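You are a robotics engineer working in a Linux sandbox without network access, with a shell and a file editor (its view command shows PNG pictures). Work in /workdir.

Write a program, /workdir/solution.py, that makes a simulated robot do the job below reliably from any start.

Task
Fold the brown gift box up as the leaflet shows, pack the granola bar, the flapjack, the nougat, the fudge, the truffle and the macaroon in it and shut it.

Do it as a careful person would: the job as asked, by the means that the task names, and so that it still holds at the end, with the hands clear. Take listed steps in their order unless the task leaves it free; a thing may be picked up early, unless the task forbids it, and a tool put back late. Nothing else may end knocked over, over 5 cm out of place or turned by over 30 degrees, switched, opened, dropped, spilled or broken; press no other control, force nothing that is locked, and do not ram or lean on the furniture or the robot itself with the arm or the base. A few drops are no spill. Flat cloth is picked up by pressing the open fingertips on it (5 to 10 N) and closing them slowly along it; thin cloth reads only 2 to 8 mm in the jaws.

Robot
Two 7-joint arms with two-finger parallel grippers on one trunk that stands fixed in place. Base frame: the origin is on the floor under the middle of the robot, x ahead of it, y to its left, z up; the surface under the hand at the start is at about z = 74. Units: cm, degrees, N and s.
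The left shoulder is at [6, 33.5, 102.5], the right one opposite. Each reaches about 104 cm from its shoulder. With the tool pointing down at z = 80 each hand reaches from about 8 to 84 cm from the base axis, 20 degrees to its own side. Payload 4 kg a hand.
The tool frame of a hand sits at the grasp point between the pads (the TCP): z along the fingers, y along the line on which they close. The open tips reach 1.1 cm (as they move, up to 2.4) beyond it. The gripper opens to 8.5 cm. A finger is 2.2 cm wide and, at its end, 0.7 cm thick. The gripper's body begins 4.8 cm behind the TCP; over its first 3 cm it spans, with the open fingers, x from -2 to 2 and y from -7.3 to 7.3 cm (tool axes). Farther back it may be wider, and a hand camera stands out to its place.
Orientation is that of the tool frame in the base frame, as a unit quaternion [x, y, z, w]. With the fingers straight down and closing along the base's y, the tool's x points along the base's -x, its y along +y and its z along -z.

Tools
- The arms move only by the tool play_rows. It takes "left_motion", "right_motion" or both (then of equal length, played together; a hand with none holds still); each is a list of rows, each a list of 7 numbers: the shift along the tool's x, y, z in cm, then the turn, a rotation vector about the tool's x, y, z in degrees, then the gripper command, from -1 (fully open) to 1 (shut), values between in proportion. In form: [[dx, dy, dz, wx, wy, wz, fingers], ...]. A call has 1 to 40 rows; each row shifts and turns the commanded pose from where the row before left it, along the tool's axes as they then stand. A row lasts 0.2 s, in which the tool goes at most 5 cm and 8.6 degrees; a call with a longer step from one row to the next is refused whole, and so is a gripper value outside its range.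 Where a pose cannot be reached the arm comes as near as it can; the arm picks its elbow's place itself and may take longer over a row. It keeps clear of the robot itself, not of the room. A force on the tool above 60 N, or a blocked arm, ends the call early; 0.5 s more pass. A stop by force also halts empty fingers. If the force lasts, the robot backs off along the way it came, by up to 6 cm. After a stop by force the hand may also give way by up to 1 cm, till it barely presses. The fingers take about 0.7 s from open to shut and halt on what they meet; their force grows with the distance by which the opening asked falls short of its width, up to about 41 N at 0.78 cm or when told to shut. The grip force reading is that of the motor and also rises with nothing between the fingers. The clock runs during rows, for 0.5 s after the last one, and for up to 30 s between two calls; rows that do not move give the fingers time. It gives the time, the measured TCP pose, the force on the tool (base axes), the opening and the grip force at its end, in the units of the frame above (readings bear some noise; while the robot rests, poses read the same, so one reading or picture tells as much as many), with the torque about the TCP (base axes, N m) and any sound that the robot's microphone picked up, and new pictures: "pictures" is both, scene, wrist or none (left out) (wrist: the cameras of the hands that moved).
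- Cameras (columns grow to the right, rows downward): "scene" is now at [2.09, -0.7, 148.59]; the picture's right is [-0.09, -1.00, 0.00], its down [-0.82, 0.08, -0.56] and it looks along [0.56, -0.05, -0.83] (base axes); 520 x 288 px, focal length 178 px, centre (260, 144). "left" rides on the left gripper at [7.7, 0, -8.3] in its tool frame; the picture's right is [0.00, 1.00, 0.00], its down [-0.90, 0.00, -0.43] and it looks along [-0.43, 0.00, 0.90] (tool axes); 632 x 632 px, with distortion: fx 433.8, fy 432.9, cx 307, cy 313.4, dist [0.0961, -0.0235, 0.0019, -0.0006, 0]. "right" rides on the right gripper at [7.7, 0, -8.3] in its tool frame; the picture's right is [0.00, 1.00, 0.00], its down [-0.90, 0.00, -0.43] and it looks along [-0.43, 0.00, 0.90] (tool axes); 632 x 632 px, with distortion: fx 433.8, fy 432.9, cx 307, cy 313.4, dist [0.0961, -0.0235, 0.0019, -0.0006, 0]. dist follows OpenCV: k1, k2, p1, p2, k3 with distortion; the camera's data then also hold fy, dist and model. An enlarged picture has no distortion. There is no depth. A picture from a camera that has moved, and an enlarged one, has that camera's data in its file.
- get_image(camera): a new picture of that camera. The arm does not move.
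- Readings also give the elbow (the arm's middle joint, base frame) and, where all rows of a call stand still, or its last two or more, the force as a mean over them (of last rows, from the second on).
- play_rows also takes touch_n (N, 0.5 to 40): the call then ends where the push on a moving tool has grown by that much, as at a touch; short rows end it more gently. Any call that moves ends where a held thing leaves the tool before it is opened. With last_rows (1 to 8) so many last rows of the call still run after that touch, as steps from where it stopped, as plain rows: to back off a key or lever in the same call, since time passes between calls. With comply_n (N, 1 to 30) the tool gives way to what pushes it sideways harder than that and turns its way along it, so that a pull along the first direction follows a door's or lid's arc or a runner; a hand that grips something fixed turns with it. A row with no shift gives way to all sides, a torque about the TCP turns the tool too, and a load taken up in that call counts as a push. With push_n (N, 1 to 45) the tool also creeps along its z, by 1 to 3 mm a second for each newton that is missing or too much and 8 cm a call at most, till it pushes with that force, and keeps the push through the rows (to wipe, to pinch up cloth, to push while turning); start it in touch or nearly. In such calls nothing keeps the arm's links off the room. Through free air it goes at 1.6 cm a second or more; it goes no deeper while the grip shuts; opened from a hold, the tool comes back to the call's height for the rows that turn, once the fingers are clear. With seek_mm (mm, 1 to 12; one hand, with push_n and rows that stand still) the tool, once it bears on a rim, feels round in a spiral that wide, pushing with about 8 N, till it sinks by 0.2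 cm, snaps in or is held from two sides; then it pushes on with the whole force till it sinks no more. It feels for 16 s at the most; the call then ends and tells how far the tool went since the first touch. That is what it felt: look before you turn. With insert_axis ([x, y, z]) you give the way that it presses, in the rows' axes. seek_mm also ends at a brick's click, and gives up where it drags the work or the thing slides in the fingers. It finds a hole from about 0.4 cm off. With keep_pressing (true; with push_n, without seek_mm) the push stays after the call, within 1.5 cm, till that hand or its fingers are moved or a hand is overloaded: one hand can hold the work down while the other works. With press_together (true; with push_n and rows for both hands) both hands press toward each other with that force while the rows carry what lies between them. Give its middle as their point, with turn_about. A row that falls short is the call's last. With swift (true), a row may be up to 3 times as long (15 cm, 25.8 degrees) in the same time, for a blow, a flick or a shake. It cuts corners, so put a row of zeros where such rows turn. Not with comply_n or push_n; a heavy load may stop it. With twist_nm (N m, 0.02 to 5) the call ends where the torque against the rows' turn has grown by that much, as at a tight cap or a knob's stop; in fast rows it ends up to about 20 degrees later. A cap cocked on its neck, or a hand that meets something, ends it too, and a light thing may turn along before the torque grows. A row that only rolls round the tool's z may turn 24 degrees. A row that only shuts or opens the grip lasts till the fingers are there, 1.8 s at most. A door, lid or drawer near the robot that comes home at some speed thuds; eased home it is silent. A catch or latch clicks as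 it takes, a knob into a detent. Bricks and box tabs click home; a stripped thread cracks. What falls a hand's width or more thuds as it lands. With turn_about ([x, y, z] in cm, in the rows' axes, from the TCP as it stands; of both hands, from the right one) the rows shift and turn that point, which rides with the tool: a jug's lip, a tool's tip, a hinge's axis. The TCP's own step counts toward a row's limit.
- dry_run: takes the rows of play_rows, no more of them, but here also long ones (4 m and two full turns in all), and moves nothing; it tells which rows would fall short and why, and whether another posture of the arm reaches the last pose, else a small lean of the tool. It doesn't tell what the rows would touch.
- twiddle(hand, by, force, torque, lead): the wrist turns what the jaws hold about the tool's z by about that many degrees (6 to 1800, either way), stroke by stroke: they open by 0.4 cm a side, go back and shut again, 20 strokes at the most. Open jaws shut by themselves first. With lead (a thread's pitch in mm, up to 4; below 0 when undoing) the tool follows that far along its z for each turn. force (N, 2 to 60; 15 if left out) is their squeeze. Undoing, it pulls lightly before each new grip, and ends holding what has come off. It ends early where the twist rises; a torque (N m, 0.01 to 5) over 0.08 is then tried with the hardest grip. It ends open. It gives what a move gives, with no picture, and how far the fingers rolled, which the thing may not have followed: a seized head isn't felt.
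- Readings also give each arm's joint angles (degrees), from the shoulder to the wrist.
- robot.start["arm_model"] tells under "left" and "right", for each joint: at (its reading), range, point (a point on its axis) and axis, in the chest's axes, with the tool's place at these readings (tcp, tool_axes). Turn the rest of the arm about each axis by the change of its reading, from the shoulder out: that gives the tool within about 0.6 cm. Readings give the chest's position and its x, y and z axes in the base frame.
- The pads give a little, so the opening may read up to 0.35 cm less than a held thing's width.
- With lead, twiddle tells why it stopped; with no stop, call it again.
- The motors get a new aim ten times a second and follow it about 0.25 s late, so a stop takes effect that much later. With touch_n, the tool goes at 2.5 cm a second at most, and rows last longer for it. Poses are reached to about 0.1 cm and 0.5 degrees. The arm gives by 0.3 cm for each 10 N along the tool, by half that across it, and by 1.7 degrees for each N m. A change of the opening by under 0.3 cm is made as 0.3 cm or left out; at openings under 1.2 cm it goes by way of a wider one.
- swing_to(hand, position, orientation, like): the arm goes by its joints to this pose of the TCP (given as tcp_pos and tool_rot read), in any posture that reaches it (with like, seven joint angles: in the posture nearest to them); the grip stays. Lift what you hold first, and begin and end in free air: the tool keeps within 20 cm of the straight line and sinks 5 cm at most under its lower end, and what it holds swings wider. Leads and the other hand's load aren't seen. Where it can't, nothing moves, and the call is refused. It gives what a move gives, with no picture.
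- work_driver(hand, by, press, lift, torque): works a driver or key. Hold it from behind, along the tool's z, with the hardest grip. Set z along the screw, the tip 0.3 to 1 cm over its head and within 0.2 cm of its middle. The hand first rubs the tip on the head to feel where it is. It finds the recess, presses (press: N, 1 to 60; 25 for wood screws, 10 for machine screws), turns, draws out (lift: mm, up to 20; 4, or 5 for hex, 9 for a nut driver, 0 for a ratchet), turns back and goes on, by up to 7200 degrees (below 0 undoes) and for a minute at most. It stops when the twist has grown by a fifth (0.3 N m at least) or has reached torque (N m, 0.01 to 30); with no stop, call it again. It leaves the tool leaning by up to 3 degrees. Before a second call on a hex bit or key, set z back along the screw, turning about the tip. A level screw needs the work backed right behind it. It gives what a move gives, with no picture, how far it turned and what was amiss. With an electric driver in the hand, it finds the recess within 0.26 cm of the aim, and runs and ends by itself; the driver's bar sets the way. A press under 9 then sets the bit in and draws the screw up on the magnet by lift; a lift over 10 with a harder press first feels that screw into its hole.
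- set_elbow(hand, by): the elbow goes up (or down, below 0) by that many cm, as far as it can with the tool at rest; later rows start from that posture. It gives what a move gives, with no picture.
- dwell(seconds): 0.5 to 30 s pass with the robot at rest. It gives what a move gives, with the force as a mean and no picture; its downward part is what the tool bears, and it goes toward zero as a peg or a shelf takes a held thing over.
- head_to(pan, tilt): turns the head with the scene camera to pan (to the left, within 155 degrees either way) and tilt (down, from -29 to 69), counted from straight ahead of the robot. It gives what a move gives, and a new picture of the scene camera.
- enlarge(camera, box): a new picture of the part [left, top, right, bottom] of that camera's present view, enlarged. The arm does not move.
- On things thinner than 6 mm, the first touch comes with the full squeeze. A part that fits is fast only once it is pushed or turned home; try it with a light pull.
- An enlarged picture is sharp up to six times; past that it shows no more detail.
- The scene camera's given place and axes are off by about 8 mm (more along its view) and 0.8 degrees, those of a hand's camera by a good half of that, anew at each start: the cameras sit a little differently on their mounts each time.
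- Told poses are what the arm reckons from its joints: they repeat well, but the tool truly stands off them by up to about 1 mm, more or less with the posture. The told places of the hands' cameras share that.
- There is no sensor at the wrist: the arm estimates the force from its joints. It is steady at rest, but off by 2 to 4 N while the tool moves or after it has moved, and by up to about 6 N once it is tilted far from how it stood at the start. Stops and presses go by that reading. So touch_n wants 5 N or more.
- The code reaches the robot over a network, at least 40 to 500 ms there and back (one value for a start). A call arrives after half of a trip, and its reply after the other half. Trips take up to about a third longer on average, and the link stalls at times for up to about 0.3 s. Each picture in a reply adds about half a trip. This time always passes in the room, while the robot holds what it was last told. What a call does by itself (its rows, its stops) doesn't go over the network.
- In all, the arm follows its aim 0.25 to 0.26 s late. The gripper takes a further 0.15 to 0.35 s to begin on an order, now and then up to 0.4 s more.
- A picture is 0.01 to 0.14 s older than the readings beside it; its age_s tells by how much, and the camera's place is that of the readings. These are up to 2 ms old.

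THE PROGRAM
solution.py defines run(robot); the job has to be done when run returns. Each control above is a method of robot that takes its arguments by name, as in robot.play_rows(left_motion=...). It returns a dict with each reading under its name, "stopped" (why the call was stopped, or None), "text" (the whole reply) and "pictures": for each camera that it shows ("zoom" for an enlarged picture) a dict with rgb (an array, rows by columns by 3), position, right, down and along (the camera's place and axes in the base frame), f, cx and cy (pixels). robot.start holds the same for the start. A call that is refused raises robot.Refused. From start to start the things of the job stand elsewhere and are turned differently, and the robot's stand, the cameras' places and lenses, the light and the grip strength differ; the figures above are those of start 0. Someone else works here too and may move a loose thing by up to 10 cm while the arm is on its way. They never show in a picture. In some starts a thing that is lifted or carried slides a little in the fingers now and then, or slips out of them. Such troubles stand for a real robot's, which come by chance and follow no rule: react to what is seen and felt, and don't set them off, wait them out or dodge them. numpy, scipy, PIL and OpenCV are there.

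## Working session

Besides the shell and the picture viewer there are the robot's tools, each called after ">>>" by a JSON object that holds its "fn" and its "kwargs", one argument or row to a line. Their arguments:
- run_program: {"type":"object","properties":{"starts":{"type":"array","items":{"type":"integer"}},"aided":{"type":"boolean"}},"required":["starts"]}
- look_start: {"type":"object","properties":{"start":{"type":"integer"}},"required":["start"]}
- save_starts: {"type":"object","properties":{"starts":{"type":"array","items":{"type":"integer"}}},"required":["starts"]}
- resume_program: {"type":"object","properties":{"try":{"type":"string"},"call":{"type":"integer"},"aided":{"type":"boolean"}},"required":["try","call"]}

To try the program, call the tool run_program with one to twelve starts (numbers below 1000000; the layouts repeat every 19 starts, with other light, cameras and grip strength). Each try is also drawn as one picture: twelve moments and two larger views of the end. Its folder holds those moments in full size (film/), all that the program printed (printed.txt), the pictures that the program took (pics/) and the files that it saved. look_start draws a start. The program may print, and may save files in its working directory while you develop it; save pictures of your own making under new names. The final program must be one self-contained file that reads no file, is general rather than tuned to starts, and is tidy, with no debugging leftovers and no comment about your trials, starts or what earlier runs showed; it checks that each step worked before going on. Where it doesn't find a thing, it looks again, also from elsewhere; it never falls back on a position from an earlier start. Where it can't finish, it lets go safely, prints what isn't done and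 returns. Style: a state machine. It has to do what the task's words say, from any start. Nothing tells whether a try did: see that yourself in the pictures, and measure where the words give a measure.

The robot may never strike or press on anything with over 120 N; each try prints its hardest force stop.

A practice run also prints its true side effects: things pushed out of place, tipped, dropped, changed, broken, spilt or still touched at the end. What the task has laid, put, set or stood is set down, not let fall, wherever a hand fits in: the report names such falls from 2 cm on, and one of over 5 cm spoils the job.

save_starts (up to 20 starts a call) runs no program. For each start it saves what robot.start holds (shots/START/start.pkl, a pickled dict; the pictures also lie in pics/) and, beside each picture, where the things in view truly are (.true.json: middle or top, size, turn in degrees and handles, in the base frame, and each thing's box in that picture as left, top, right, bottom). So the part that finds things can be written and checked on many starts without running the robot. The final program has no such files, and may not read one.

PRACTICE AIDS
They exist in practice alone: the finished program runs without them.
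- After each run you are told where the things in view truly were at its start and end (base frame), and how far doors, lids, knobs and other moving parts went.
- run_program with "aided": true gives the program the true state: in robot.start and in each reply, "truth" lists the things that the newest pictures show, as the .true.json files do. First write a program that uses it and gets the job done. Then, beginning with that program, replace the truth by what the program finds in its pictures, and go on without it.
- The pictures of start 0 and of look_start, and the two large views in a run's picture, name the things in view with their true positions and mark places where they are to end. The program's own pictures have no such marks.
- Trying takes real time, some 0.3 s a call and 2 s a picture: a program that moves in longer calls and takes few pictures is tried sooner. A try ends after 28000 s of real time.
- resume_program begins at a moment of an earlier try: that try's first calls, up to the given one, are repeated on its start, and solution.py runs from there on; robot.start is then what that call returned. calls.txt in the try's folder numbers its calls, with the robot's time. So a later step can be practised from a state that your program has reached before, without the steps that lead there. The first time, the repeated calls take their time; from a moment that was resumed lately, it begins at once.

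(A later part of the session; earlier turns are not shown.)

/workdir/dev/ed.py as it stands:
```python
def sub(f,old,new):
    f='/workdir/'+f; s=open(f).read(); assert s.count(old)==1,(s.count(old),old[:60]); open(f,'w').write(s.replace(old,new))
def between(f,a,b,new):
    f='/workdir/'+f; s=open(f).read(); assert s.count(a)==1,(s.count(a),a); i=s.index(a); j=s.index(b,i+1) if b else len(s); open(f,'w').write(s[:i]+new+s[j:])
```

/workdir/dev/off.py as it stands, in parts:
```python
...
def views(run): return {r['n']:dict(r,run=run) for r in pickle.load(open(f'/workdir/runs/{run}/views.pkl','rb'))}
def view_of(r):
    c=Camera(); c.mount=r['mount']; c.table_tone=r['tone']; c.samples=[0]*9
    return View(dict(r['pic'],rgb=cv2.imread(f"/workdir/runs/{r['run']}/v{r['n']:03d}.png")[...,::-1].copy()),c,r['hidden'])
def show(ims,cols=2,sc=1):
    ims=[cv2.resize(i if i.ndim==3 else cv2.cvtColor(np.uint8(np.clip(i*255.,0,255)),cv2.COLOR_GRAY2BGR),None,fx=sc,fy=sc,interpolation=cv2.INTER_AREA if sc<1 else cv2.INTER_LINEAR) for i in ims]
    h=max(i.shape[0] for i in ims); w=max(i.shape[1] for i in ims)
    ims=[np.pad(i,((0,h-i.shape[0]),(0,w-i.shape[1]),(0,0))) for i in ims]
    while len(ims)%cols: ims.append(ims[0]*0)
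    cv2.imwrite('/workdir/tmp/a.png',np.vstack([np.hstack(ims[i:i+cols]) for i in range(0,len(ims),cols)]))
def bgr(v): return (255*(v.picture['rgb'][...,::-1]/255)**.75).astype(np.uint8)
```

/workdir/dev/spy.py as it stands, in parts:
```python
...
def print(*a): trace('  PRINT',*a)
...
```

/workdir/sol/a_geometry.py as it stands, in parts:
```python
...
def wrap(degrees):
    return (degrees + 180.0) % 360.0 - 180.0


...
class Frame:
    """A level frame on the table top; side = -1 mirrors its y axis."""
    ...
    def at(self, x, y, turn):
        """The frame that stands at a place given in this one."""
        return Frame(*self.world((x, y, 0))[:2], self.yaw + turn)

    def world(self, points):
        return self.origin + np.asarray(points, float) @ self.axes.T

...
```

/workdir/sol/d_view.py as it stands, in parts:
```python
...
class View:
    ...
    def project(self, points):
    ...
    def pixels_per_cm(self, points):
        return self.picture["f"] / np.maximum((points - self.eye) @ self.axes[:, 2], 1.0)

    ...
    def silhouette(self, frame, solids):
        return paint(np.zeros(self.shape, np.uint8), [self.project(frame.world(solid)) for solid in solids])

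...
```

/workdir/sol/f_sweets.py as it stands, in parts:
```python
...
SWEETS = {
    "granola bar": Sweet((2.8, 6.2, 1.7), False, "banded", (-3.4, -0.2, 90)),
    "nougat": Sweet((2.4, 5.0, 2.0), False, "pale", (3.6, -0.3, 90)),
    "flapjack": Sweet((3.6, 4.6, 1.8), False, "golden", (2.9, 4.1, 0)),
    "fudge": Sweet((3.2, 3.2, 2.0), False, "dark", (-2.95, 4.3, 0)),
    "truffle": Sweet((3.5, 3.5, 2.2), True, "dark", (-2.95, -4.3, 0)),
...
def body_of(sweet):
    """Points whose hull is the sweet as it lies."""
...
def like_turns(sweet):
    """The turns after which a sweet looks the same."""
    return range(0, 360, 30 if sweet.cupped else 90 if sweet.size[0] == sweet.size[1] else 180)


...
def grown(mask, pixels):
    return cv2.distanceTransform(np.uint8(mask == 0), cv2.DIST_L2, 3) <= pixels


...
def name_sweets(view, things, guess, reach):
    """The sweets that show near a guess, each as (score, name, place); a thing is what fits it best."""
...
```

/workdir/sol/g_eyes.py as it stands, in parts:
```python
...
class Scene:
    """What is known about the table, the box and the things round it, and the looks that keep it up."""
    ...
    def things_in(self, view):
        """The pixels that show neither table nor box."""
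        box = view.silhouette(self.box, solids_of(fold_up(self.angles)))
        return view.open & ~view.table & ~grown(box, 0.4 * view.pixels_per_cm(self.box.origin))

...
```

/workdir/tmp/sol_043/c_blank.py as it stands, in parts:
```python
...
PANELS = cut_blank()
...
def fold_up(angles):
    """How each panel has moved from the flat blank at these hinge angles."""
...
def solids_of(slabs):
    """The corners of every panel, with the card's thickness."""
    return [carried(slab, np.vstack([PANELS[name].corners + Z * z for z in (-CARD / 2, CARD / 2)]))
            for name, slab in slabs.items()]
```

>>> {"fn": "run_program", "kwargs": {
  "starts": [5,6,7,11],
  "aided": true
}}

```text
start 5: the program ran to its end; ended at 212 s after 141 calls; force stops 0; side effects: none; picture: runs/045_start5/film.png
truly, at the start (base frame, cm): brown gift box middle [39.6, -11.4, 74.1], turned -20.0 degrees; granola bar middle [63.2, 28.0, 74.8], turned -150.0 degrees; brown gift box inside top [39.7, -11.3, 74.3], turned -20.0 degrees; flapjack middle [60.2, 13.6, 74.9], turned 131.0 degrees; nougat middle [68.1, 19.3, 75.0], turned -165.0 degrees; fudge middle [67.0, 2.4, 75.0], turned 140.0 degrees; truffle middle [54.7, -22.8, 75.1], turned 6.0 degrees; macaroon middle [60.7, -11.3, 75.1], turned 177.0 degrees; brown gift box lid flap middle [49.7, 17.0, 74.1], turned to 0.0 degrees (shut 90.0, open 0.0); brown gift box lid middle [46.5, 8.0, 74.1], turned to 0.0 degrees (shut 90.0, open 0.0); brown gift box left lid wing middle [37.2, 11.6, 74.1], turned to 0.0 degrees (shut 90.0, open 0.0); brown gift box right lid wing middle [56.1, 4.9, 74.1], turned to 0.0 degrees (shut 90.0, open 0.0); brown gift box right side middle [50.0, -15.2, 74.1],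 turned to 0.0 degrees (shut 90.0, open 0.0); brown gift box right front ear middle [46.4, -25.3, 74.1], turned to -0.0 degrees (shut 90.0, open 0.0); brown gift box front wall middle [36.1, -21.4, 74.1], turned to -0.0 degrees (shut 90.0, open 0.0); brown gift box right back ear middle [53.5, -5.2, 74.1], turned to 0.0 degrees (shut 90.0, open 0.0)
truly, at the end (base frame, cm): brown gift box middle [39.6, -11.4, 74.1], turned -20.0 degrees; granola bar middle [36.5, -10.5, 75.1], turned -110.0 degrees; brown gift box inside top [39.7, -11.3, 74.3], turned -20.0 degrees; flapjack middle [43.8, -8.4, 75.2], turned -19.0 degrees; nougat middle [42.9, -13.0, 75.3], turned -109.0 degrees; fudge middle [38.4, -6.4, 75.3], turned 160.0 degrees; truffle middle [35.4, -14.9, 75.4], turned 77.0 degrees; macaroon middle [41.0, -16.6, 75.4], turned -173.0 degrees; brown gift box right front ear middle [46.4, -25.3, 74.2], turned to 0.0 degrees (shut 90.0, open 0.0); brown gift box inner wall middle [34.3, -26.5, 74.2], turned to -0.0 degrees (shut 90.0, open 0.0); brown gift box wall top middle [35.2, -24.0, 74.2], turned to -0.0 degrees (shut 90.0, open 0.0); brown gift box front wall middle [36.1, -21.4, 74.2], turned to 0.0 degrees (shut 90.0, open 0.0); brown gift box right side middle [50.0, -15.2, 74.1], turned to 0.0 degrees (shut 90.0, open 0.0); brown gift box lid flap middle [49.7, 17.0, 74.1], turned to 0.0 degrees (shut 90.0, open 0.0); brown gift box left front ear middle [25.6, -17.9, 74.2], turned to 0.0 degrees (shut 90.0, open 0.0); brown gift box right back ear middle [53.5, -5.2, 74.2], turned to 0.0 degrees (shut 90.0, open 0.0)
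truly, parts that move: brown gift box lid flap turns from 90 (shut) to 0 (open) degrees: 0 at the start, 0 to 0 on the way, 0 at the end; brown gift box lid turns from 90 (shut) to 0 (open) degrees: 0 at the start, 0 to 0 on the way, -0 at the end; brown gift box left lid wing turns from 90 (shut) to 0 (open) degrees: 0 at the start, 0 to 0 on the way, 0 at the end; brown gift box right lid wing turns from 90 (shut) to 0 (open) degrees: 0 at the start, 0 to 0 on the way, 0 at the end; brown gift box right side turns from 90 (shut) to 0 (open) degrees: 0 at the start, 0 to 0 on the way, 0 at the end; brown gift box right front ear turns from 90 (shut) to 0 (open) degrees: -0 at the start, -0 to -0 on the way, 0 at the end; brown gift box front wall turns from 90 (shut) to 0 (open) degrees: -0 at the start, -0 to -0 on the way, 0 at the end; brown gift box right back ear turns from 90 (shut) to 0 (open) degrees: 0 at the start, 0 to 0 on the way, 0 at the end

start 6: the program ran to its end; ended at 291 s after 162 calls; force stops 0; side effects: none; picture: runs/045_start6/film.png
truly, at the start (base frame, cm): brown gift box middle [47.1, -6.0, 74.1], turned 164.0 degrees; granola bar middle [68.5, -3.0, 74.8], turned -62.0 degrees; brown gift box inside top [47.0, -6.1, 74.3], turned 164.0 degrees; flapjack middle [62.6, 14.0, 74.9], turned 39.0 degrees; nougat middle [62.9, -19.8, 75.0], turned 129.0 degrees; fudge middle [71.3, -19.9, 75.0], turned -169.0 degrees; truffle middle [69.4, -33.7, 75.1], turned -162.0 degrees; macaroon middle [65.1, -27.1, 75.1], turned -9.0 degrees; brown gift box inner wall middle [51.4, 9.5, 74.1], turned to 0.0 degrees (shut 90.0, open 0.0); brown gift box wall top middle [50.6, 6.9, 74.1], turned to -0.0 degrees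 (shut 90.0, open 0.0); brown gift box front wall middle [49.9, 4.2, 74.1], turned to -0.0 degrees (shut 90.0, open 0.0); brown gift box left front ear middle [60.6, 1.4, 74.1], turned to -0.0 degrees (shut 90.0, open 0.0); brown gift box right front ear middle [39.3, 7.4, 74.1], turned to -0.0 degrees (shut 90.0, open 0.0); brown gift box lid flap middle [38.9, -35.1, 74.1], turned to 0.0 degrees (shut 90.0, open 0.0); brown gift box left side middle [57.7, -8.9, 74.1], turned to 0.0 degrees (shut 90.0, open 0.0); brown gift box right side middle [36.4, -3.0, 74.1], turned to 0.0 degrees (shut 90.0, open 0.0)
truly, at the end (base frame, cm): brown gift box middle [47.1, -6.0, 74.1], turned 164.0 degrees; granola bar middle [44.0, -4.9, 75.1], turned -105.0 degrees; brown gift box inside top [47.0, -6.1, 74.3], turned 164.0 degrees; flapjack middle [48.7, -10.8, 75.2], turned -15.0 degrees; nougat middle [50.6, -6.7, 75.3], turned 74.0 degrees; fudge middle [43.0, -9.5, 75.3], turned -105.0 degrees; truffle middle [45.3, -1.5, 75.4], turned -89.0 degrees; macaroon middle [50.9, -2.9, 75.4], turned 35.0 degrees; brown gift box lid middle [41.5, -25.8, 74.2], turned to -0.0 degrees (shut 90.0, open 0.0); brown gift box left lid wing middle [51.1, -28.8, 74.2], turned to 0.0 degrees (shut 90.0, open 0.0); brown gift box lid flap middle [38.9, -35.1, 74.1], turned to 0.0 degrees (shut 90.0, open 0.0); brown gift box back wall middle [44.2, -16.2, 74.2], turned to 0.0 degrees (shut 90.0, open 0.0); brown gift box right lid wing middle [31.8, -23.4, 74.2], turned to 0.0 degrees (shut 90.0, open 0.0); brown gift box left back ear middle [54.9, -19.1, 74.2], turned to 0.0 degrees (shut 90.0, open 0.0); brown gift box right back ear middle [33.6, -13.1, 74.2], turned to 0.0 degrees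 (shut 90.0, open 0.0); brown gift box left side middle [57.7, -8.9, 74.2], turned to 0.0 degrees (shut 90.0, open 0.0)
truly, parts that move: brown gift box inner wall turns from 90 (shut) to 0 (open) degrees: 0 at the start, 0 to 0 on the way, -0 at the end; brown gift box wall top turns from 90 (shut) to 0 (open) degrees: -0 at the start, -0 to -0 on the way, -0 at the end; brown gift box front wall turns from 90 (shut) to 0 (open) degrees: -0 at the start, -0 to -0 on the way, 0 at the end; brown gift box left front ear turns from 90 (shut) to 0 (open) degrees: -0 at the start, -0 to -0 on the way, 0 at the end; brown gift box right front ear turns from 90 (shut) to 0 (open) degrees: -0 at the start, -0 to -0 on the way, -0 at the end; brown gift box lid flap turns from 90 (shut) to 0 (open) degrees: 0 at the start, 0 to 0 on the way, 0 at the end; brown gift box left side turns from 90 (shut) to 0 (open) degrees: 0 at the start, 0 to 0 on the way, 0 at the end; brown gift box right side turns from 90 (shut) to 0 (open) degrees: 0 at the start, 0 to 0 on the way, 0 at the end

start 7: the program ran to its end; ended at 252 s after 158 calls; force stops 0; side effects: none; picture: runs/045_start7/film.png
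truly, at the start (base frame, cm): brown gift box middle [43.5, -13.4, 74.1], turned 21.0 degrees; granola bar middle [61.6, 13.8, 74.8], turned 173.0 degrees; brown gift box inside top [43.4, -13.2, 74.3], turned 21.0 degrees; flapjack middle [70.0, 8.1, 74.9], turned -94.0 degrees; nougat middle [67.0, -21.6, 75.0], turned -147.0 degrees; fudge middle [72.2, -28.0, 75.0], turned 168.0 degrees; truffle middle [67.6, -40.1, 75.1], turned -121.0 degrees; macaroon middle [60.4, -5.7, 75.1], turned 63.0 degrees; brown gift box wall top middle [48.3, -25.8, 74.1], turned to -0.0 degrees (shut 90.0, open 0.0); brown gift box inner wall middle [49.3, -28.3, 74.1], turned to 0.0 degrees (shut 90.0, open 0.0); brown gift box front wall middle [47.3, -23.2, 74.1], turned to -0.0 degrees (shut 90.0, open 0.0); brown gift box left front ear middle [37.1, -27.4, 74.1], turned to -0.0 degrees (shut 90.0, open 0.0); brown gift box right front ear middle [57.7, -19.4, 74.1], turned to -0.0 degrees (shut 90.0, open 0.0); brown gift box left side middle [33.2, -17.4, 74.1], turned to 0.0 degrees (shut 90.0, open 0.0); brown gift box right side middle [53.8, -9.4, 74.1], turned to 0.0 degrees (shut 90.0, open 0.0); brown gift box back wall middle [39.6, -3.5, 74.1], turned to -0.0 degrees (shut 90.0, open 0.0)
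truly, at the end (base frame, cm): brown gift box middle [43.5, -13.4, 74.1], turned 21.0 degrees; granola bar middle [40.4, -14.8, 75.1], turned 112.0 degrees; brown gift box inside top [43.4, -13.2, 74.3], turned 21.0 degrees; flapjack middle [44.6, -8.4, 75.2], turned -159.0 degrees; nougat middle [46.8, -12.5, 75.3], turned -69.0 degrees; fudge middle [39.0, -10.4, 75.3], turned -68.0 degrees; truffle middle [42.4, -18.5, 75.4], turned -9.0 degrees; macaroon middle [47.7, -16.2, 75.4], turned 115.0 degrees; brown gift box inner wall middle [49.3, -28.3, 74.2], turned to -0.0 degrees (shut 90.0, open 0.0); brown gift box wall top middle [48.3, -25.8, 74.2], turned to -0.0 degrees (shut 90.0, open 0.0); brown gift box front wall middle [47.3, -23.2, 74.2], turned to 0.0 degrees (shut 90.0, open 0.0); brown gift box left front ear middle [37.1, -27.4, 74.2], turned to 0.0 degrees (shut 90.0, open 0.0); brown gift box right front ear middle [57.7, -19.4, 74.2], turned to 0.0 degrees (shut 90.0, open 0.0); brown gift box left side middle [33.2, -17.4, 74.1], turned to 0.0 degrees (shut 90.0, open 0.0); brown gift box right side middle [53.8, -9.4, 74.2], turned to 0.0 degrees (shut 90.0, open 0.0); brown gift box lid flap middle [32.5, 14.8, 74.1], turned to 0.0 degrees (shut 90.0, open 0.0)
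truly, parts that move: brown gift box wall top turns from 90 (shut) to 0 (open) degrees: -0 at the start, -0 to -0 on the way, -0 at the end; brown gift box inner wall turns from 90 (shut) to 0 (open) degrees: 0 at the start, 0 to 0 on the way, -0 at the end; brown gift box front wall turns from 90 (shut) to 0 (open) degrees: -0 at the start, -0 to -0 on the way, 0 at the end; brown gift box left front ear turns from 90 (shut) to 0 (open) degrees: -0 at the start, -0 to -0 on the way, 0 at the end; brown gift box right front ear turns from 90 (shut) to 0 (open) degrees: -0 at the start, -0 to -0 on the way, 0 at the end; brown gift box left side turns from 90 (shut) to 0 (open) degrees: 0 at the start, 0 to 0 on the way, 0 at the end; brown gift box right side turns from 90 (shut) to 0 (open) degrees: 0 at the start, 0 to 0 on the way, 0 at the end; brown gift box back wall turns from 90 (shut) to 0 (open) degrees: -0 at the start, -0 to -0 on the way, 0 at the end

start 11: the program ran to its end; ended at 273 s after 133 calls; force stops 0; side effects: none; picture: runs/045_start11/film.png
truly, at the start (base frame, cm): brown gift box middle [37.5, -9.6, 74.1], turned -11.0 degrees; granola bar middle [65.8, 16.6, 74.8], turned 91.0 degrees; brown gift box inside top [37.5, -9.4, 74.3], turned -11.0 degrees; flapjack middle [64.1, 7.6, 74.9], turned -141.0 degrees; nougat middle [57.6, -5.0, 75.0], turned 98.0 degrees; fudge middle [66.5, -4.2, 75.0], turned -31.0 degrees; truffle middle [64.8, -19.7, 75.1], turned -29.0 degrees; macaroon middle [57.5, -15.5, 75.1], turned -169.0 degrees; brown gift box right front ear middle [46.3, -22.2, 74.1], turned to -0.0 degrees (shut 90.0, open 0.0); brown gift box right lid wing middle [51.2, 9.1, 74.1], turned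 to 0.0 degrees (shut 90.0, open 0.0); brown gift box right side middle [48.3, -11.6, 74.1], turned to 0.0 degrees (shut 90.0, open 0.0); brown gift box lid middle [41.3, 10.7, 74.1], turned to 0.0 degrees (shut 90.0, open 0.0); brown gift box front wall middle [35.5, -20.0, 74.1], turned to -0.0 degrees (shut 90.0, open 0.0); brown gift box wall top middle [35.0, -22.7, 74.1], turned to -0.0 degrees (shut 90.0, open 0.0); brown gift box lid flap middle [43.0, 20.1, 74.1], turned to 0.0 degrees (shut 90.0, open 0.0); brown gift box inner wall middle [34.5, -25.3, 74.1], turned to 0.0 degrees (shut 90.0, open 0.0)
truly, at the end (base frame, cm): brown gift box middle [37.5, -9.6, 74.1], turned -11.0 degrees; granola bar middle [33.9, -9.0, 75.1], turned 79.0 degrees; brown gift box inside top [37.5, -9.4, 74.3], turned -11.0 degrees; flapjack middle [41.0, -6.0, 75.2], turned 169.0 degrees; nougat middle [41.1, -10.5, 75.3], turned 79.0 degrees; fudge middle [35.4, -4.6, 75.3], turned -11.0 degrees; truffle middle [33.7, -13.3, 75.4], turned 50.0 degrees; macaroon middle [39.5, -14.2, 75.4], turned -149.0 degrees; brown gift box right front ear middle [46.3, -22.2, 74.2], turned to 0.0 degrees (shut 90.0, open 0.0); brown gift box inner wall middle [34.5, -25.3, 74.2], turned to -0.0 degrees (shut 90.0, open 0.0); brown gift box wall top middle [35.0, -22.7, 74.2], turned to -0.0 degrees (shut 90.0, open 0.0); brown gift box front wall middle [35.5, -20.0, 74.1], turned to 0.0 degrees (shut 90.0, open 0.0); brown gift box lid flap middle [43.0, 20.1, 74.1], turned to 0.0 degrees (shut 90.0, open 0.0); brown gift box right side middle [48.3, -11.6, 74.1], turned to 0.0 degrees (shut 90.0, open 0.0); brown gift box left front ear middle [24.6, -18.1, 74.2], turned to -0.0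 degrees (shut 90.0, open 0.0); brown gift box lid middle [41.3, 10.7, 74.2], turned to -0.0 degrees (shut 90.0, open 0.0)
truly, parts that move: brown gift box right front ear turns from 90 (shut) to 0 (open) degrees: -0 at the start, -0 to -0 on the way, 0 at the end; brown gift box right lid wing turns from 90 (shut) to 0 (open) degrees: 0 at the start, 0 to 0 on the way, 0 at the end; brown gift box right side turns from 90 (shut) to 0 (open) degrees: 0 at the start, 0 to 0 on the way, 0 at the end; brown gift box lid turns from 90 (shut) to 0 (open) degrees: 0 at the start, 0 to 0 on the way, -0 at the end; brown gift box front wall turns from 90 (shut) to 0 (open) degrees: -0 at the start, -0 to -0 on the way, 0 at the end; brown gift box wall top turns from 90 (shut) to 0 (open) degrees: -0 at the start, -0 to -0 on the way, -0 at the end; brown gift box lid flap turns from 90 (shut) to 0 (open) degrees: 0 at the start, 0 to 0 on the way, 0 at the end; brown gift box inner wall turns from 90 (shut) to 0 (open) degrees: 0 at the start, 0 to 0 on the way, -0 at the end
```

```bash
cd /workdir; dev/pr 045 | grep -v "^ see\|^ plan" | cut -c1-110 | tr '\n' '|' | sed 's/==/\n==/g'
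```

```text
== 045_start11|21 cameras -> 32 [37.4 -9.5 -10.8]|72 granola bar| hover 0.94 [-0.05 0. 1.5]| now S[-3.5 -0.2 1.1] 90 t0|110 nougat| hover 0.89 [-0.2 0. -1.5]| now S[3.8 -0.3 1.3] 90 t0|140 flapjack| hover 0.95 [0. -0.05 -1.5]| now S[2.9 4.1 1.2] 180 t0|176 fudge| hover 0.92 [-0.15 -0.05 3.]| now S[-2.9 4.4 1.3] -0 t0|210 truffle| hover 0.91 [0.15 -0.05 0.]| now S[-2.9 -4.4 1.4] 61 t0|242 macaroon| hover 0.90 [0.05 0. 0.]| now S[3. -4.2 1.4] -138 t0| PRINT The box is folded, packed and shut.|END 133 271 |
== 045_start5|19 cameras -> 32 [39.7 -11.5 -19.5] | things 7|56 granola bar| hover 0.95 [0.05 0. -1.5]| now S[-3.3 -0.1 1.1] -91 t0|88 nougat| hover 0.91 [0. -0.1 1.5]| now S[3.5 -0.4 1.3] -90 t0|116 flapjack| hover 0.85 [0.2 0.1 0.]| now S[2.8 4.3 1.2] 0 t0|142 fudge| hover 0.94 [0.15 -0.05 0.]| now S[-2.9 4.4 1.3] 179 t0|168 truffle| hover 0.93 [0.3 -0.1 0.]| now S[-2.9 -4.6 1.4] 96 t0|191 macaroon| hover 0.90 [0.15 -0.05 0.]| now S[2.9 -4.4 1.4] -154 t0| PRINT The box is folded, packed and shut.|END 141 212 |
== 045_start6|22 cameras -> 31 [47. -6.1 -15.6]|61 granola bar| hover 0.95 [-0.1 -0.05 -1.5]| TEXT 43 stopped in row 4 (right hand): the force on the tool changed by as much as was asked; the commanded p| PRINT granola bar: stopped in row 4 (right hand): the force on the tool changed by as much as was asked; the | now S[19.9 -8.6 0.8] -45 t0|98 granola bar| hover 0.95 [-0.1 -0.05 -1.5]| now S[-3.2 -0.3 1.1] -89 t0|125 nougat| hover 0.89 [-0.15 -0.05 1.5]| now S[3.6 -0.3 1.3] 90 t0|148 flapjack| hover 0.94 [0.05 0. 1.5]| now S[2.9 4.1 1.2] 1 t0|175 fudge| hover 0.92 [-0.05 -0.05 1.5]| TEXT 110 stopped in row 7 (right hand): the force on the tool changed by as much as was asked; the commanded | PRINT fudge: stopped in row 7 (right hand): the force on the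 tool changed by as much as was asked; the comman| now S[27.1 6.8 1.] -153 t0|209 fudge| hover 0.92 [-0.1 0. -88.5]| now S[-3. 4.4 1.3] -89 t0|238 truffle| hover 0.92 [0.2 -0.05 0.]| now S[-2.9 -3.9 1.4] -73 t0|266 macaroon| hover 0.92 [0.05 -0.05 0.]| now S[2.9 -4.1 1.4] 51 t0| PRINT The box is folded, packed and shut.|END 162 290 |
== 045_start7|20 cameras -> 32 [43.5 -13.2 21.5]|58 granola bar| hover 0.94 [0.1 -0.05 1.5]| TEXT 46 stopped in row 4 (right hand): the force on the tool changed by as much as was asked; the commanded p| PRINT granola bar: stopped in row 4 (right hand): the force on the tool changed by as much as was asked; the | now S[26.8 18.5 0.8] 152 t0|95 granola bar| hover 0.93 [0.1 -0.1 -1.5]| now S[-3.4 -0.3 1.1] 90 t0|122 nougat| hover 0.91 [0.05 0. 1.5]| now S[3.4 -0.5 1.3] -91 t0|145 flapjack| hover 0.94 [-0.1 -0.25 1.5]| now S[2.8 4.1 1.2] 179 t0|174 fudge| hover 0.93 [-0.05 -0.05 -90.]| now S[-3.1 4.3 1.3] -90 t0|203 truffle| hover 0.88 [0.35 -0.2 0.]| now S[-2.9 -4.5 1.4] -31 t0|229 macaroon| hover 0.86 [0.05 0.05 0.]| now S[2.8 -4.3 1.4] 93 t0| PRINT The box is folded, packed and shut.|END 158 252 |
```

```bash
cd /workdir && dev/mv 045_start6 40 44 | cut -c1-150;  dev/mv 045_start6 107 111 | cut -c1-150; dev/mv 045_start7 43 47 | cut -c1-150; grep -h "pick_up/set_gap" runs/04[45]*/moves.txt | sed 's/.*\] \([0-9.]* [0-9]*\) E.*/\1/' | tr '\n' ';'; dev/mk 042_start0 267 "granola bar"
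```

```text
40 75 pack/transfer/pick_up/set_gap r [19.8 -8.6 0.5] d[0.01 -0.01 -0] F[0 -0 2] 2.67 7 E -11 S[19.9 -8.6 0.9] -45 t0 j7 [15, 15] 
41 80 pack/transfer/carry r [-3.4 -0.3 2] d[0.04 -0.09 0.04] F[1 1 -2] 2.67 6 E -6 S[-3.3 -0.3 1.9] -90 t1 j7 [15, -18] 
 confirm 42 [47 -6.1 -15.6] err [-0 -0.13 -0.03] 
43 82 pack/transfer r [-3.4 -0.2 1.2] d[0.03 -0.04 0.42] F[0 0 1] 2.67 7 E -6 S[-3.3 -0.3 1.2] -90 t0 j7 [15, -18] STOP 
44 86 pack/transfer r [19.9 -8.6 6.2] d[0.05 0.04 0.15] F[1 -0 0] 2.67 6 E -12 S[19.9 -8.5 6.2] -46 t1 j7 [15, 12] 
107 186 pack/transfer/pick_up/set_gap r [27.2 6.8 0.6] d[0.04 -0.09 0.12] F[0 0 3] 3.04 5 E -17 S[27.1 6.8 1] -153 t0 j7 [16, 18] 
108 192 pack/transfer/carry r [-3 4.3 3.4] d[-0.03 -0.02 0.05] F[1 1 1] 3.04 5 E -12 S[-3 4.3 3.5] -90 t0 j7 [16, 68] 
 confirm 109 [47 -6.1 -15.6] err [-0.02 -0.12 -0.03] 
110 194 pack/transfer r [-2.9 4.2 1.1] d[0.04 -0.06 0.33] F[0 -1 0] 3.04 5 E -12 S[-2.9 4.3 1.3] -90 t0 j7 [16, 70] STOP 
111 199 pack/transfer r [27.1 6.8 6.1] d[-0.01 -0.07 0.09] F[1 0 -1] 3.04 5 E -17 S[27.1 6.9 6.3] -153 t1 j7 [16, 17] 
43 71 pack/transfer/pick_up/set_gap r [26.9 18.8 0.6] d[0.06 -0.04 -0.01] F[0 -1 1] 2.69 6 E -6 S[26.8 18.5 0.9] 152 t0 j7 [15, 60] 
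44 77 pack/transfer/carry r [-3.2 -0.2 2.1] d[0.04 0.02 -0.02] F[-1 -1 -0] 2.69 6 E -15 S[-3.6 -0.2 2] 89 t3 j7 [15, 48] 
 confirm 45 [43.5 -13.2 21.6] err [-0.01 0.14 0.28] 
46 79 pack/transfer r [-3.2 -0.2 1.2] d[0.06 0.04 0.29] F[-2 -1 0] 2.69 6 E -15 S[-3.6 -0.2 1.2] 90 t0 j7 [15, 50] STOP 
47 84 pack/transfer r [26.9 18.7 6] d[-0.02 -0.09 -0.04] F[-1 -1 -1] 2.69 6 E -7 S[26.7 18.4 6] 152 t0 j7 [15, 58] 
2.67 7;2.0 0;1.72 0;3.4 0;2.32 7;3.49 8;3.04 5;3.32 5;3.36 5;6.0 4;2.28 6;4.44 5;3.44 7;3.04 5;3.29 3;3.36 7;2.45 0;2.11 0;3.84 0;2.72 7;2.31 7;3.47 4;3.03 4;3.26 3;2.67 6;2.28 6;3.48 6;3.03 5;3.36 4;3.33 5;2.74 5;2.32 5;3.5 6;3.08 5;3.34 3;3.38 5;2.67 7;2.67 8;2.28 9;3.46 7;3.04 5;3.04 5;3.27 4;3.33 6;2.69 6;2.69 7;2.26 7;3.47 7;3.04 6;3.35 4;3.35 5;
```

>>> {"fn": "resume_program", "kwargs": {
  "try": "042_start0",
  "call": 267,
  "aided": true
}}

```text
start 0: the program ran to its end; ended at 720 s after 128 calls; force stops 0; side effects: none; picture: runs/046_start0/film.png
truly, at the start (base frame, cm): brown gift box middle [45.6, -4.4, 74.1], turned 13.0 degrees; granola bar middle [62.2, 20.0, 74.8], turned -64.0 degrees; brown gift box inside top [45.5, -4.2, 74.3], turned 13.0 degrees; flapjack middle [66.6, 5.4, 74.9], turned 64.0 degrees; nougat middle [67.0, -13.9, 75.0], turned -178.0 degrees; fudge middle [70.9, -20.9, 75.0], turned -83.0 degrees; truffle middle [69.5, -6.0, 75.1], turned 135.0 degrees; macaroon middle [63.3, -19.9, 75.1], turned -180.0 degrees; brown gift box inner wall middle [49.2, -20.0, 74.1], turned to 0.0 degrees (shut 90.0, open 0.0); brown gift box wall top middle [48.6, -17.4, 74.1], turned to -0.0 degrees (shut 90.0, open 0.0); brown gift box front wall middle [48.0, -14.7, 74.1], turned to -0.0 degrees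 (shut 90.0, open 0.0); brown gift box lid middle [41.0, 15.7, 74.1], turned to 0.0 degrees (shut 90.0, open 0.0); brown gift box back wall middle [43.2, 5.9, 74.1], turned to -0.0 degrees (shut 90.0, open 0.0); brown gift box right front ear middle [58.8, -12.4, 74.1], turned to -0.0 degrees (shut 90.0, open 0.0); brown gift box right lid wing middle [50.7, 18.3, 74.1], turned to 0.0 degrees (shut 90.0, open 0.0); brown gift box right back ear middle [54.0, 8.3, 74.1], turned to 0.0 degrees (shut 90.0, open 0.0)
truly, at the end (base frame, cm): brown gift box middle [44.8, -10.6, 74.1], turned -1.0 degrees; granola bar middle [41.2, -10.7, 75.1], turned -91.0 degrees; brown gift box inside top [44.8, -10.4, 74.3], turned -1.0 degrees; flapjack middle [47.7, -6.5, 75.2], turned 0.0 degrees; nougat middle [48.3, -10.6, 75.3], turned 90.0 degrees; brown gift box wall top middle [44.7, -18.4, 79.0], turned to 83.5 degrees (shut 90.0, open 0.0); brown gift box front wall middle [44.7, -18.8, 76.6], turned to 89.4 degrees (shut 90.0, open 0.0); brown gift box inner wall middle [44.7, -18.0, 76.7], turned to 95.6 degrees (shut 90.0, open 0.0); brown gift box lid flap middle [44.7, -17.7, 76.8], turned to 88.7 degrees (shut 90.0, open 0.0); brown gift box right front ear middle [50.4, -18.5, 76.6], turned to 89.6 degrees (shut 90.0, open 0.0); brown gift box lid middle [44.8, -10.0, 78.8], turned to 91.4 degrees (shut 90.0, open 0.0); brown gift box right lid wing middle [52.9, -10.4, 77.0], turned to 93.1 degrees (shut 90.0, open 0.0); brown gift box left lid wing middle [36.6, -10.2, 77.0], turned to 92.4 degrees (shut 90.0, open 0.0); brown gift box right side middle [53.4, -10.7, 76.6], turned to 89.2 degrees (shut 90.0, open 0.0); brown gift box left side middle [36.1,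 -10.5, 76.6], turned to 89.2 degrees (shut 90.0, open 0.0); brown gift box back wall middle [44.9, -2.4, 76.6], turned to 89.5 degrees (shut 90.0, open 0.0)
truly, parts that move: brown gift box inner wall turns from 90 (shut) to 0 (open) degrees: 0 at the start, 0 to 119.7 on the way, 95.6 at the end; brown gift box wall top turns from 90 (shut) to 0 (open) degrees: -0 at the start, -0 to 83.6 on the way, 83.5 at the end; brown gift box front wall turns from 90 (shut) to 0 (open) degrees: -0 at the start, -0 to 92.3 on the way, 89.4 at the end; brown gift box lid turns from 90 (shut) to 0 (open) degrees: 0 at the start, -1.3 to 91.4 on the way, 91.4 at the end; brown gift box back wall turns from 90 (shut) to 0 (open) degrees: -0 at the start, -0 to 90.5 on the way, 89.5 at the end; brown gift box right front ear turns from 90 (shut) to 0 (open) degrees: -0 at the start, -27.9 to 151.8 on the way, 89.6 at the end; brown gift box right lid wing turns from 90 (shut) to 0 (open) degrees: 0 at the start, 0 to 158.2 on the way, 93.1 at the end; brown gift box right back ear turns from 90 (shut) to 0 (open) degrees: 0 at the start, -27.9 to 147.6 on the way, 89.5 at the end
```

```bash
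cd /workdir; dev/pr . | grep -v "^ see" | sed 's/Grip(hand=//; s/camera=array//; s/width=//; s/np.float64//' | cut -c1-140
```

```text
== 046_start0
514 granola bar
 plan ((1.422125677393359), ('left', 2.8, ([0., 1., 0.]), lean=0, spare=2.4), array([-3.4, -0.2, 270.])))
 hover 0.93 [-0.05 0.05 -1.5]
 now S[-3.6 -0.3 1.1] -90 t0
542 nougat
 plan ((1.437267447360592), ('right', 2.4, ([0., 1., 0.]), lean=0, spare=2.4), array([3.6, -0.3, 270.])))
 hover 0.91 [-0.1 -0.05 0.]
 now S[3.5 -0.2 1.3] 90 t0
568 flapjack
 plan ((1.467540361202878), ('left', 3.6, ([-0., -1., 0.]), lean=0, spare=2.4), array([2.9, 4.1, 0.])))
 hover 0.94 [0. 0. 0.]
 now S[2.9 4. 1.2] 0 t0
594 fudge
 plan ((1.4349756326606682), ('right', 3.2, ([0., 1., 0.]), lean=0, spare=2.4), array([-2.95, 4.3 , 0.])))
 hover 0.91 [-0.1 0.05 -88.5]
 now S[-2.9 4.3 1.3] 0 t0
619 truffle
 plan ((1.3164023371007825), ('right', 3.5, ([0.87, 0.5 , 0.]), lean=0, spare=2.4), array([-2.95, -4.3 , 60.])))
 hover 0.91 [0.25 0.1 0.]
 now S[-3. -4.4 1.4] -166 t0
646 macaroon
 plan ((1.4077708031237393), ('right', 3.5, ([1., 0., 0.]), lean=0, spare=2.4), array([2.95, -4.3 , 60.])))
 hover 0.92 [0. 0.05 0.]
 now S[3. -4.2 1.4] -120 t0
671 lid shut -> 128 [44.8 -10.5 -0.7] bw=90 l=90/91 f=85/89 ffe=87/90 | things 0
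 PRINT The box is folded, packed and shut.
END 128 720 ffe=90 fwg=93 f=89 fw=89 iw=96 l=91 nwg=92 wt=84
```

```bash
cd /workdir
cat > tmp/s6.py <<'E'
exec(open('/workdir/dev/off.py').read())
V=views('046_start0'); ks=[k for k in sorted(V) if V[k]['who'][-2:]==['pack','hand_view']]; print(ks); ims=[]
for n in (ks[2],ks[-1]):
    v=view_of(V[n]); s=float(v.pixels_per_cm(Frame(*V[n]['box']).origin)); print(s)
    rough=cv2.GaussianBlur(np.abs(v.light-cv2.GaussianBlur(v.light,(0,0),0.15*s)),(0,0),0.15*s)
    ims+=[i[60:480,90:530] for i in (bgr(v),(v.red+0.05)*2.5,(v.yellow+0.2*v.light+.1)*2,rough*15)]
show(ims,4,0.7)
E
python3 tmp/s6.py
```

```text
[20, 37, 54, 69, 84, 99]
19.94523202389007
19.140220740320505
```

View /workdir/tmp/a.png

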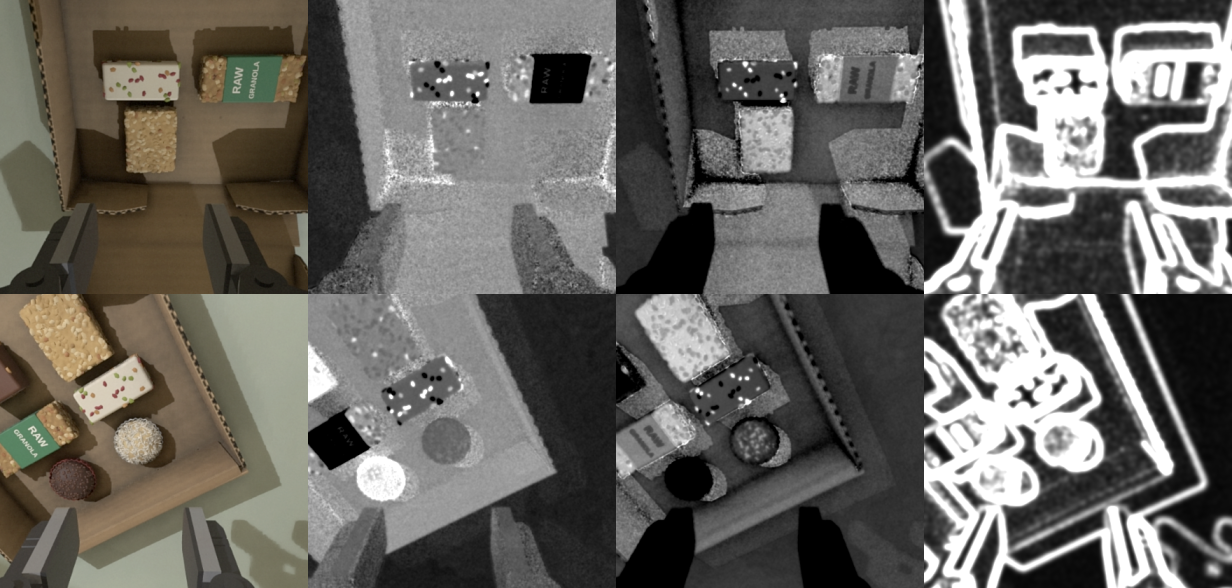

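```bash
cd /workdir && cat > tmp/s7.py <<'E'
exec(open('/workdir/dev/off.py').read())
def inbox(runs):
  for run in runs:
    V=views(run); known={}
    for n in sorted(V):
        r=V[n]; known.update({k:v for k,v in r['truth'].items() if k in SWEETS})
        K='w' if r['who'][-2:]==['pack','hand_view'] else 'z' if r['who'][-2:]==['survey','zoom'] else None
        tr={k:Frame(*v['centre'][:2],v['yaw']) for k,v in known.items() if 74.2<v['foot_top_z'][0]<74.5}
        if K and len(tr)>=3 and r['angles']['lid']<45: yield run,n,K,view_of(r),tr,Frame(*r['box']),r['angles']
RUNS=['046_start0','045_start5','045_start6','045_start7','045_start11','044_start1','044_start17']
if __name__=='__main__' and len(sys.argv)>1:
  res={}
  for run,n,K,v,tr,box,ang in inbox(RUNS):
    s=float(v.pixels_per_cm(box.origin)); red,warm=[cv2.GaussianBlur(i,(0,0),0.08*s) for i in (v.red,v.yellow+0.3*v.light)]
    allm=0
    for k,f in tr.items():
        m=v.silhouette(f,[body_of(SWEETS[k])+Z*.3]); allm=allm|m; m=~grown(m==0,0.4*s)&v.open
        if m.sum()>3*s*s: res.setdefault((k,run[:3]=='046'),[]).append([*np.percentile(red[m],[10,50,90]),*np.percentile(warm[m],[10,50,90]),*np.percentile(v.yellow[m],[10,90])])
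    m=(v.silhouette(box,[PANELS['base'].corners*.9])>0)&~grown(allm,.5*s)&v.open
    res.setdefault(('card',run[:3]=='046'),[]).append([*np.percentile(red[m],[3,50,97]),*np.percentile(warm[m],[3,50,97]),*np.percentile(v.yellow[m],[10,90])])
  for k in sorted(res): a=np.array(res[k]); print(k,len(a),a.min(0),a.max(0))
E
python3 tmp/s7.py 1
```

```text
('card', False) 41 [ 0.14  0.15  0.17 -0.21  0.01  0.06  0.13  0.16] [0.16 0.18 0.23 0.03 0.14 0.16 0.18 0.34]
('card', True) 8 [ 0.15  0.17  0.2  -0.17 -0.07  0.01  0.09  0.38] [ 0.16  0.18  0.25 -0.11 -0.01  0.04  0.15  0.48]
('flapjack', False) 40 [0.12 0.13 0.13 0.01 0.22 0.26 0.15 0.34] [0.15 0.16 0.18 0.28 0.34 0.37 0.39 0.54]
('flapjack', True) 8 [0.13 0.15 0.16 0.11 0.22 0.25 0.19 0.32] [0.15 0.16 0.18 0.23 0.28 0.31 0.24 0.38]
('fudge', False) 30 [ 0.32  0.34  0.37 -0.35 -0.23 -0.2  -0.01  0.07] [ 0.37  0.41  0.45 -0.15 -0.13 -0.07  0.19  0.31]
('fudge', True) 6 [ 0.34  0.35  0.38 -0.35 -0.23 -0.21 -0.    0.06] [ 0.38  0.4   0.44 -0.23 -0.2  -0.16  0.11  0.25]
('granola bar', False) 41 [-0.6  -0.36  0.17 -0.13  0.04  0.22  0.03  0.34] [-0.37 -0.1   0.2   0.12  0.19  0.32  0.17  0.4 ]
('granola bar', True) 8 [-0.57 -0.3   0.2   0.02  0.06  0.2   0.06  0.33] [-0.49 -0.15  0.2   0.08  0.14  0.26  0.12  0.38]
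('macaroon', False) 10 [ 0.09  0.1   0.1  -0.06  0.03  0.07 -0.01  0.07] [0.11 0.12 0.13 0.07 0.12 0.17 0.05 0.14]
('macaroon', True) 2 [ 0.11  0.11  0.12 -0.07  0.01  0.06 -0.02  0.1 ] [ 0.11  0.12  0.14 -0.01  0.07  0.13  0.02  0.12]
('nougat', False) 41 [ 0.02  0.05  0.13 -0.19  0.02  0.04 -0.06  0.04] [0.1  0.12 0.26 0.03 0.11 0.18 0.13 0.28]
('nougat', True) 8 [ 0.07  0.1   0.17 -0.12  0.03  0.06 -0.04  0.04] [ 0.08  0.11  0.24 -0.    0.07  0.13  0.01  0.1 ]
('truffle', False) 20 [ 0.29  0.33  0.34 -0.42 -0.36 -0.31 -0.04  0.09] [ 0.33  0.37  0.42 -0.3  -0.26 -0.22  0.03  0.2 ]
('truffle', True) 4 [ 0.3   0.34  0.36 -0.44 -0.38 -0.33 -0.05  0.09] [ 0.32  0.36  0.4  -0.35 -0.32 -0.29 -0.01  0.13]
```

```bash
cd /workdir && python3 - <<'E'
exec(open('dev/ed.py').read())
between('sol/g_eyes.py','    def things_in','    def _refit','''    def things_in(self, view):
        """The pixels that show neither the table nor the box's card."""
        box = grown(view.silhouette(self.box, solids_of(fold_up(self.angles))), 0.4 * view.pixels_per_cm(self.box.origin))
        red, warmth = (cv2.blur(image, (3, 3)) for image in (view.red, view.yellow + 0.3 * view.light))
        card = box & view.card
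        if card.any():
            box &= (red < 0.28) & (red > np.median(red[card]) - 0.035) & (warmth < np.median(warmth[card]) + 0.1)
        return view.open & ~view.table & ~box

''')
E
cat > tmp/s8.py <<'E'
import sys; A=sys.argv[1:]; sys.argv=sys.argv[:1]
exec(open('/workdir/tmp/s7.py').read())
res={}; bad=[]; ims=[]
for run,n,K,v,tr,box,ang in inbox(A or RUNS):
    sc=Scene.__new__(Scene); sc.box,sc.angles=box,ang; th=sc.things_in(v)
    fits={k:(s,p) for s,k,p in name_sweets(v,th,box.at(0,0,0),7)}; b=0
    for k in SWEETS:
        if k in tr:
            m=v.silhouette(tr[k],[body_of(SWEETS[k])])>0; p=v.project(tr[k].world(body_of(SWEETS[k])))
            if p.min()<0 or p.max()>631 or v.open[m].mean()<.95: continue
            if k not in fits: bad.append((run,n,K,k,'miss')); b=1; continue
            s,p=fits[k]; res.setdefault((K,k),[]).append([np.linalg.norm(p.origin-tr[k].origin),abs(min((wrap(p.yaw+t-tr[k].yaw) for t in like_turns(SWEETS[k])),key=abs)),s])
        elif k in fits: bad.append((run,n,K,k,'false',round(fits[k][0],2))); b=1
    if b: k=288/v.shape[0]; ims+=[cv2.resize(i,None,fx=k,fy=k)[:,-400:] for i in (bgr(v),np.float32(th))]
for k in sorted(res): a=np.array(res[k]); print(k,len(a),a.min(0),a.max(0))
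print(bad); ims and show(ims[:12],4,.7)
E
python3 tmp/s8.py
```

```text
('w', 'flapjack') 17 [0.08 0.16 0.71] [0.44 3.56 0.94]
('w', 'fudge') 15 [0.03 0.2  0.68] [ 8.76 42.16  0.91]
('w', 'granola bar') 19 [0.07 0.16 0.65] [0.43 2.56 0.9 ]
('w', 'macaroon') 4 [0.1  0.2  0.73] [ 0.17 11.81  0.91]
('w', 'nougat') 17 [0.06 0.15 0.62] [0.34 3.56 0.91]
('w', 'truffle') 8 [0.1  0.57 0.53] [ 0.22 14.24  0.83]
('z', 'flapjack') 9 [0.19 0.15 0.51] [0.48 5.81 0.67]
('z', 'fudge') 12 [0.02 0.2  0.64] [ 8.51 17.57  0.92]
('z', 'granola bar') 24 [0.16 0.15 0.51] [0.65 6.98 0.65]
('z', 'macaroon') 7 [0.08 0.2  0.5 ] [ 0.26 11.81  0.83]
('z', 'nougat') 23 [0.07 0.2  0.55] [0.69 4.04 0.82]
('z', 'truffle') 12 [0.08 0.57 0.53] [ 8.91 14.24  0.83]
[('046_start0', 72, 'z', 'granola bar', 'miss'), ('046_start0', 87, 'z', 'granola bar', 'miss'), ('046_start0', 102, 'z', 'granola bar', 'miss'), ('046_start0', 102, 'z', 'truffle', 'miss'), ('045_start5', 106, 'w', 'macaroon', 'false', np.float64(0.54)), ('045_start5', 109, 'z', 'flapjack', 'miss'), ('045_start5', 125, 'z', 'flapjack', 'miss'), ('045_start5', 141, 'z', 'flapjack', 'miss'), ('045_start5', 141, 'z', 'truffle', 'miss'), ('045_start6', 101, 'z', 'flapjack', 'miss'), ('045_start6', 117, 'z', 'flapjack', 'miss'), ('045_start6', 129, 'w', 'nougat', 'miss'), ('045_start6', 132, 'z', 'flapjack', 'miss'), ('045_start6', 132, 'z', 'fudge', 'miss'), ('045_start6', 132, 'z', 'truffle', 'false', np.float64(0.76)), ('045_start6', 147, 'z', 'flapjack', 'miss'), ('045_start6', 159, 'w', 'nougat', 'miss'), ('045_start6', 159, 'w', 'truffle', 'miss'), ('045_start6', 159, 'w', 'macaroon', 'miss'), ('045_start6', 162, 'z', 'nougat', 'miss'), ('045_start6', 162, 'z', 'flapjack', 'miss'), ('045_start7', 110, 'z', 'flapjack', 'miss'), ('045_start7',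 127, 'z', 'flapjack', 'miss'), ('045_start7', 127, 'z', 'fudge', 'miss'), ('045_start7', 127, 'z', 'truffle', 'false', np.float64(0.77)), ('045_start7', 143, 'z', 'granola bar', 'miss'), ('045_start7', 143, 'z', 'flapjack', 'miss'), ('045_start7', 158, 'z', 'granola bar', 'miss'), ('045_start7', 158, 'z', 'nougat', 'miss'), ('045_start7', 158, 'z', 'flapjack', 'miss'), ('045_start11', 115, 'w', 'truffle', 'miss'), ('045_start11', 118, 'z', 'fudge', 'miss'), ('044_start1', 103, 'z', 'flapjack', 'miss'), ('044_start1', 121, 'z', 'flapjack', 'miss'), ('044_start1', 121, 'z', 'fudge', 'miss'), ('044_start1', 121, 'z', 'truffle', 'false', np.float64(0.8)), ('044_start1', 138, 'z', 'flapjack', 'miss'), ('044_start1', 138, 'z', 'fudge', 'miss'), ('044_start1', 154, 'z', 'flapjack', 'miss'), ('044_start1', 154, 'z', 'fudge', 'miss'), ('044_start17', 115, 'z', 'nougat', 'miss'), ('044_start17', 115, 'z', 'flapjack', 'miss'), ('044_start17', 133, 'z', 'nougat', 'miss'), ('044_start17', 133, 'z', 'flapjack', 'miss'), ('044_start17', 133, 'z', 'fudge', 'miss'), ('044_start17', 133, 'z', 'truffle', 'false', np.float64(0.72)), ('044_start17', 150, 'z', 'nougat', 'miss'), ('044_start17', 150, 'z', 'flapjack', 'miss'), ('044_start17', 150, 'z', 'fudge', 'miss'), ('044_start17', 166, 'z', 'nougat', 'miss'), ('044_start17', 166, 'z', 'flapjack', 'miss'), ('044_start17', 166, 'z', 'fudge', 'miss')]
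```

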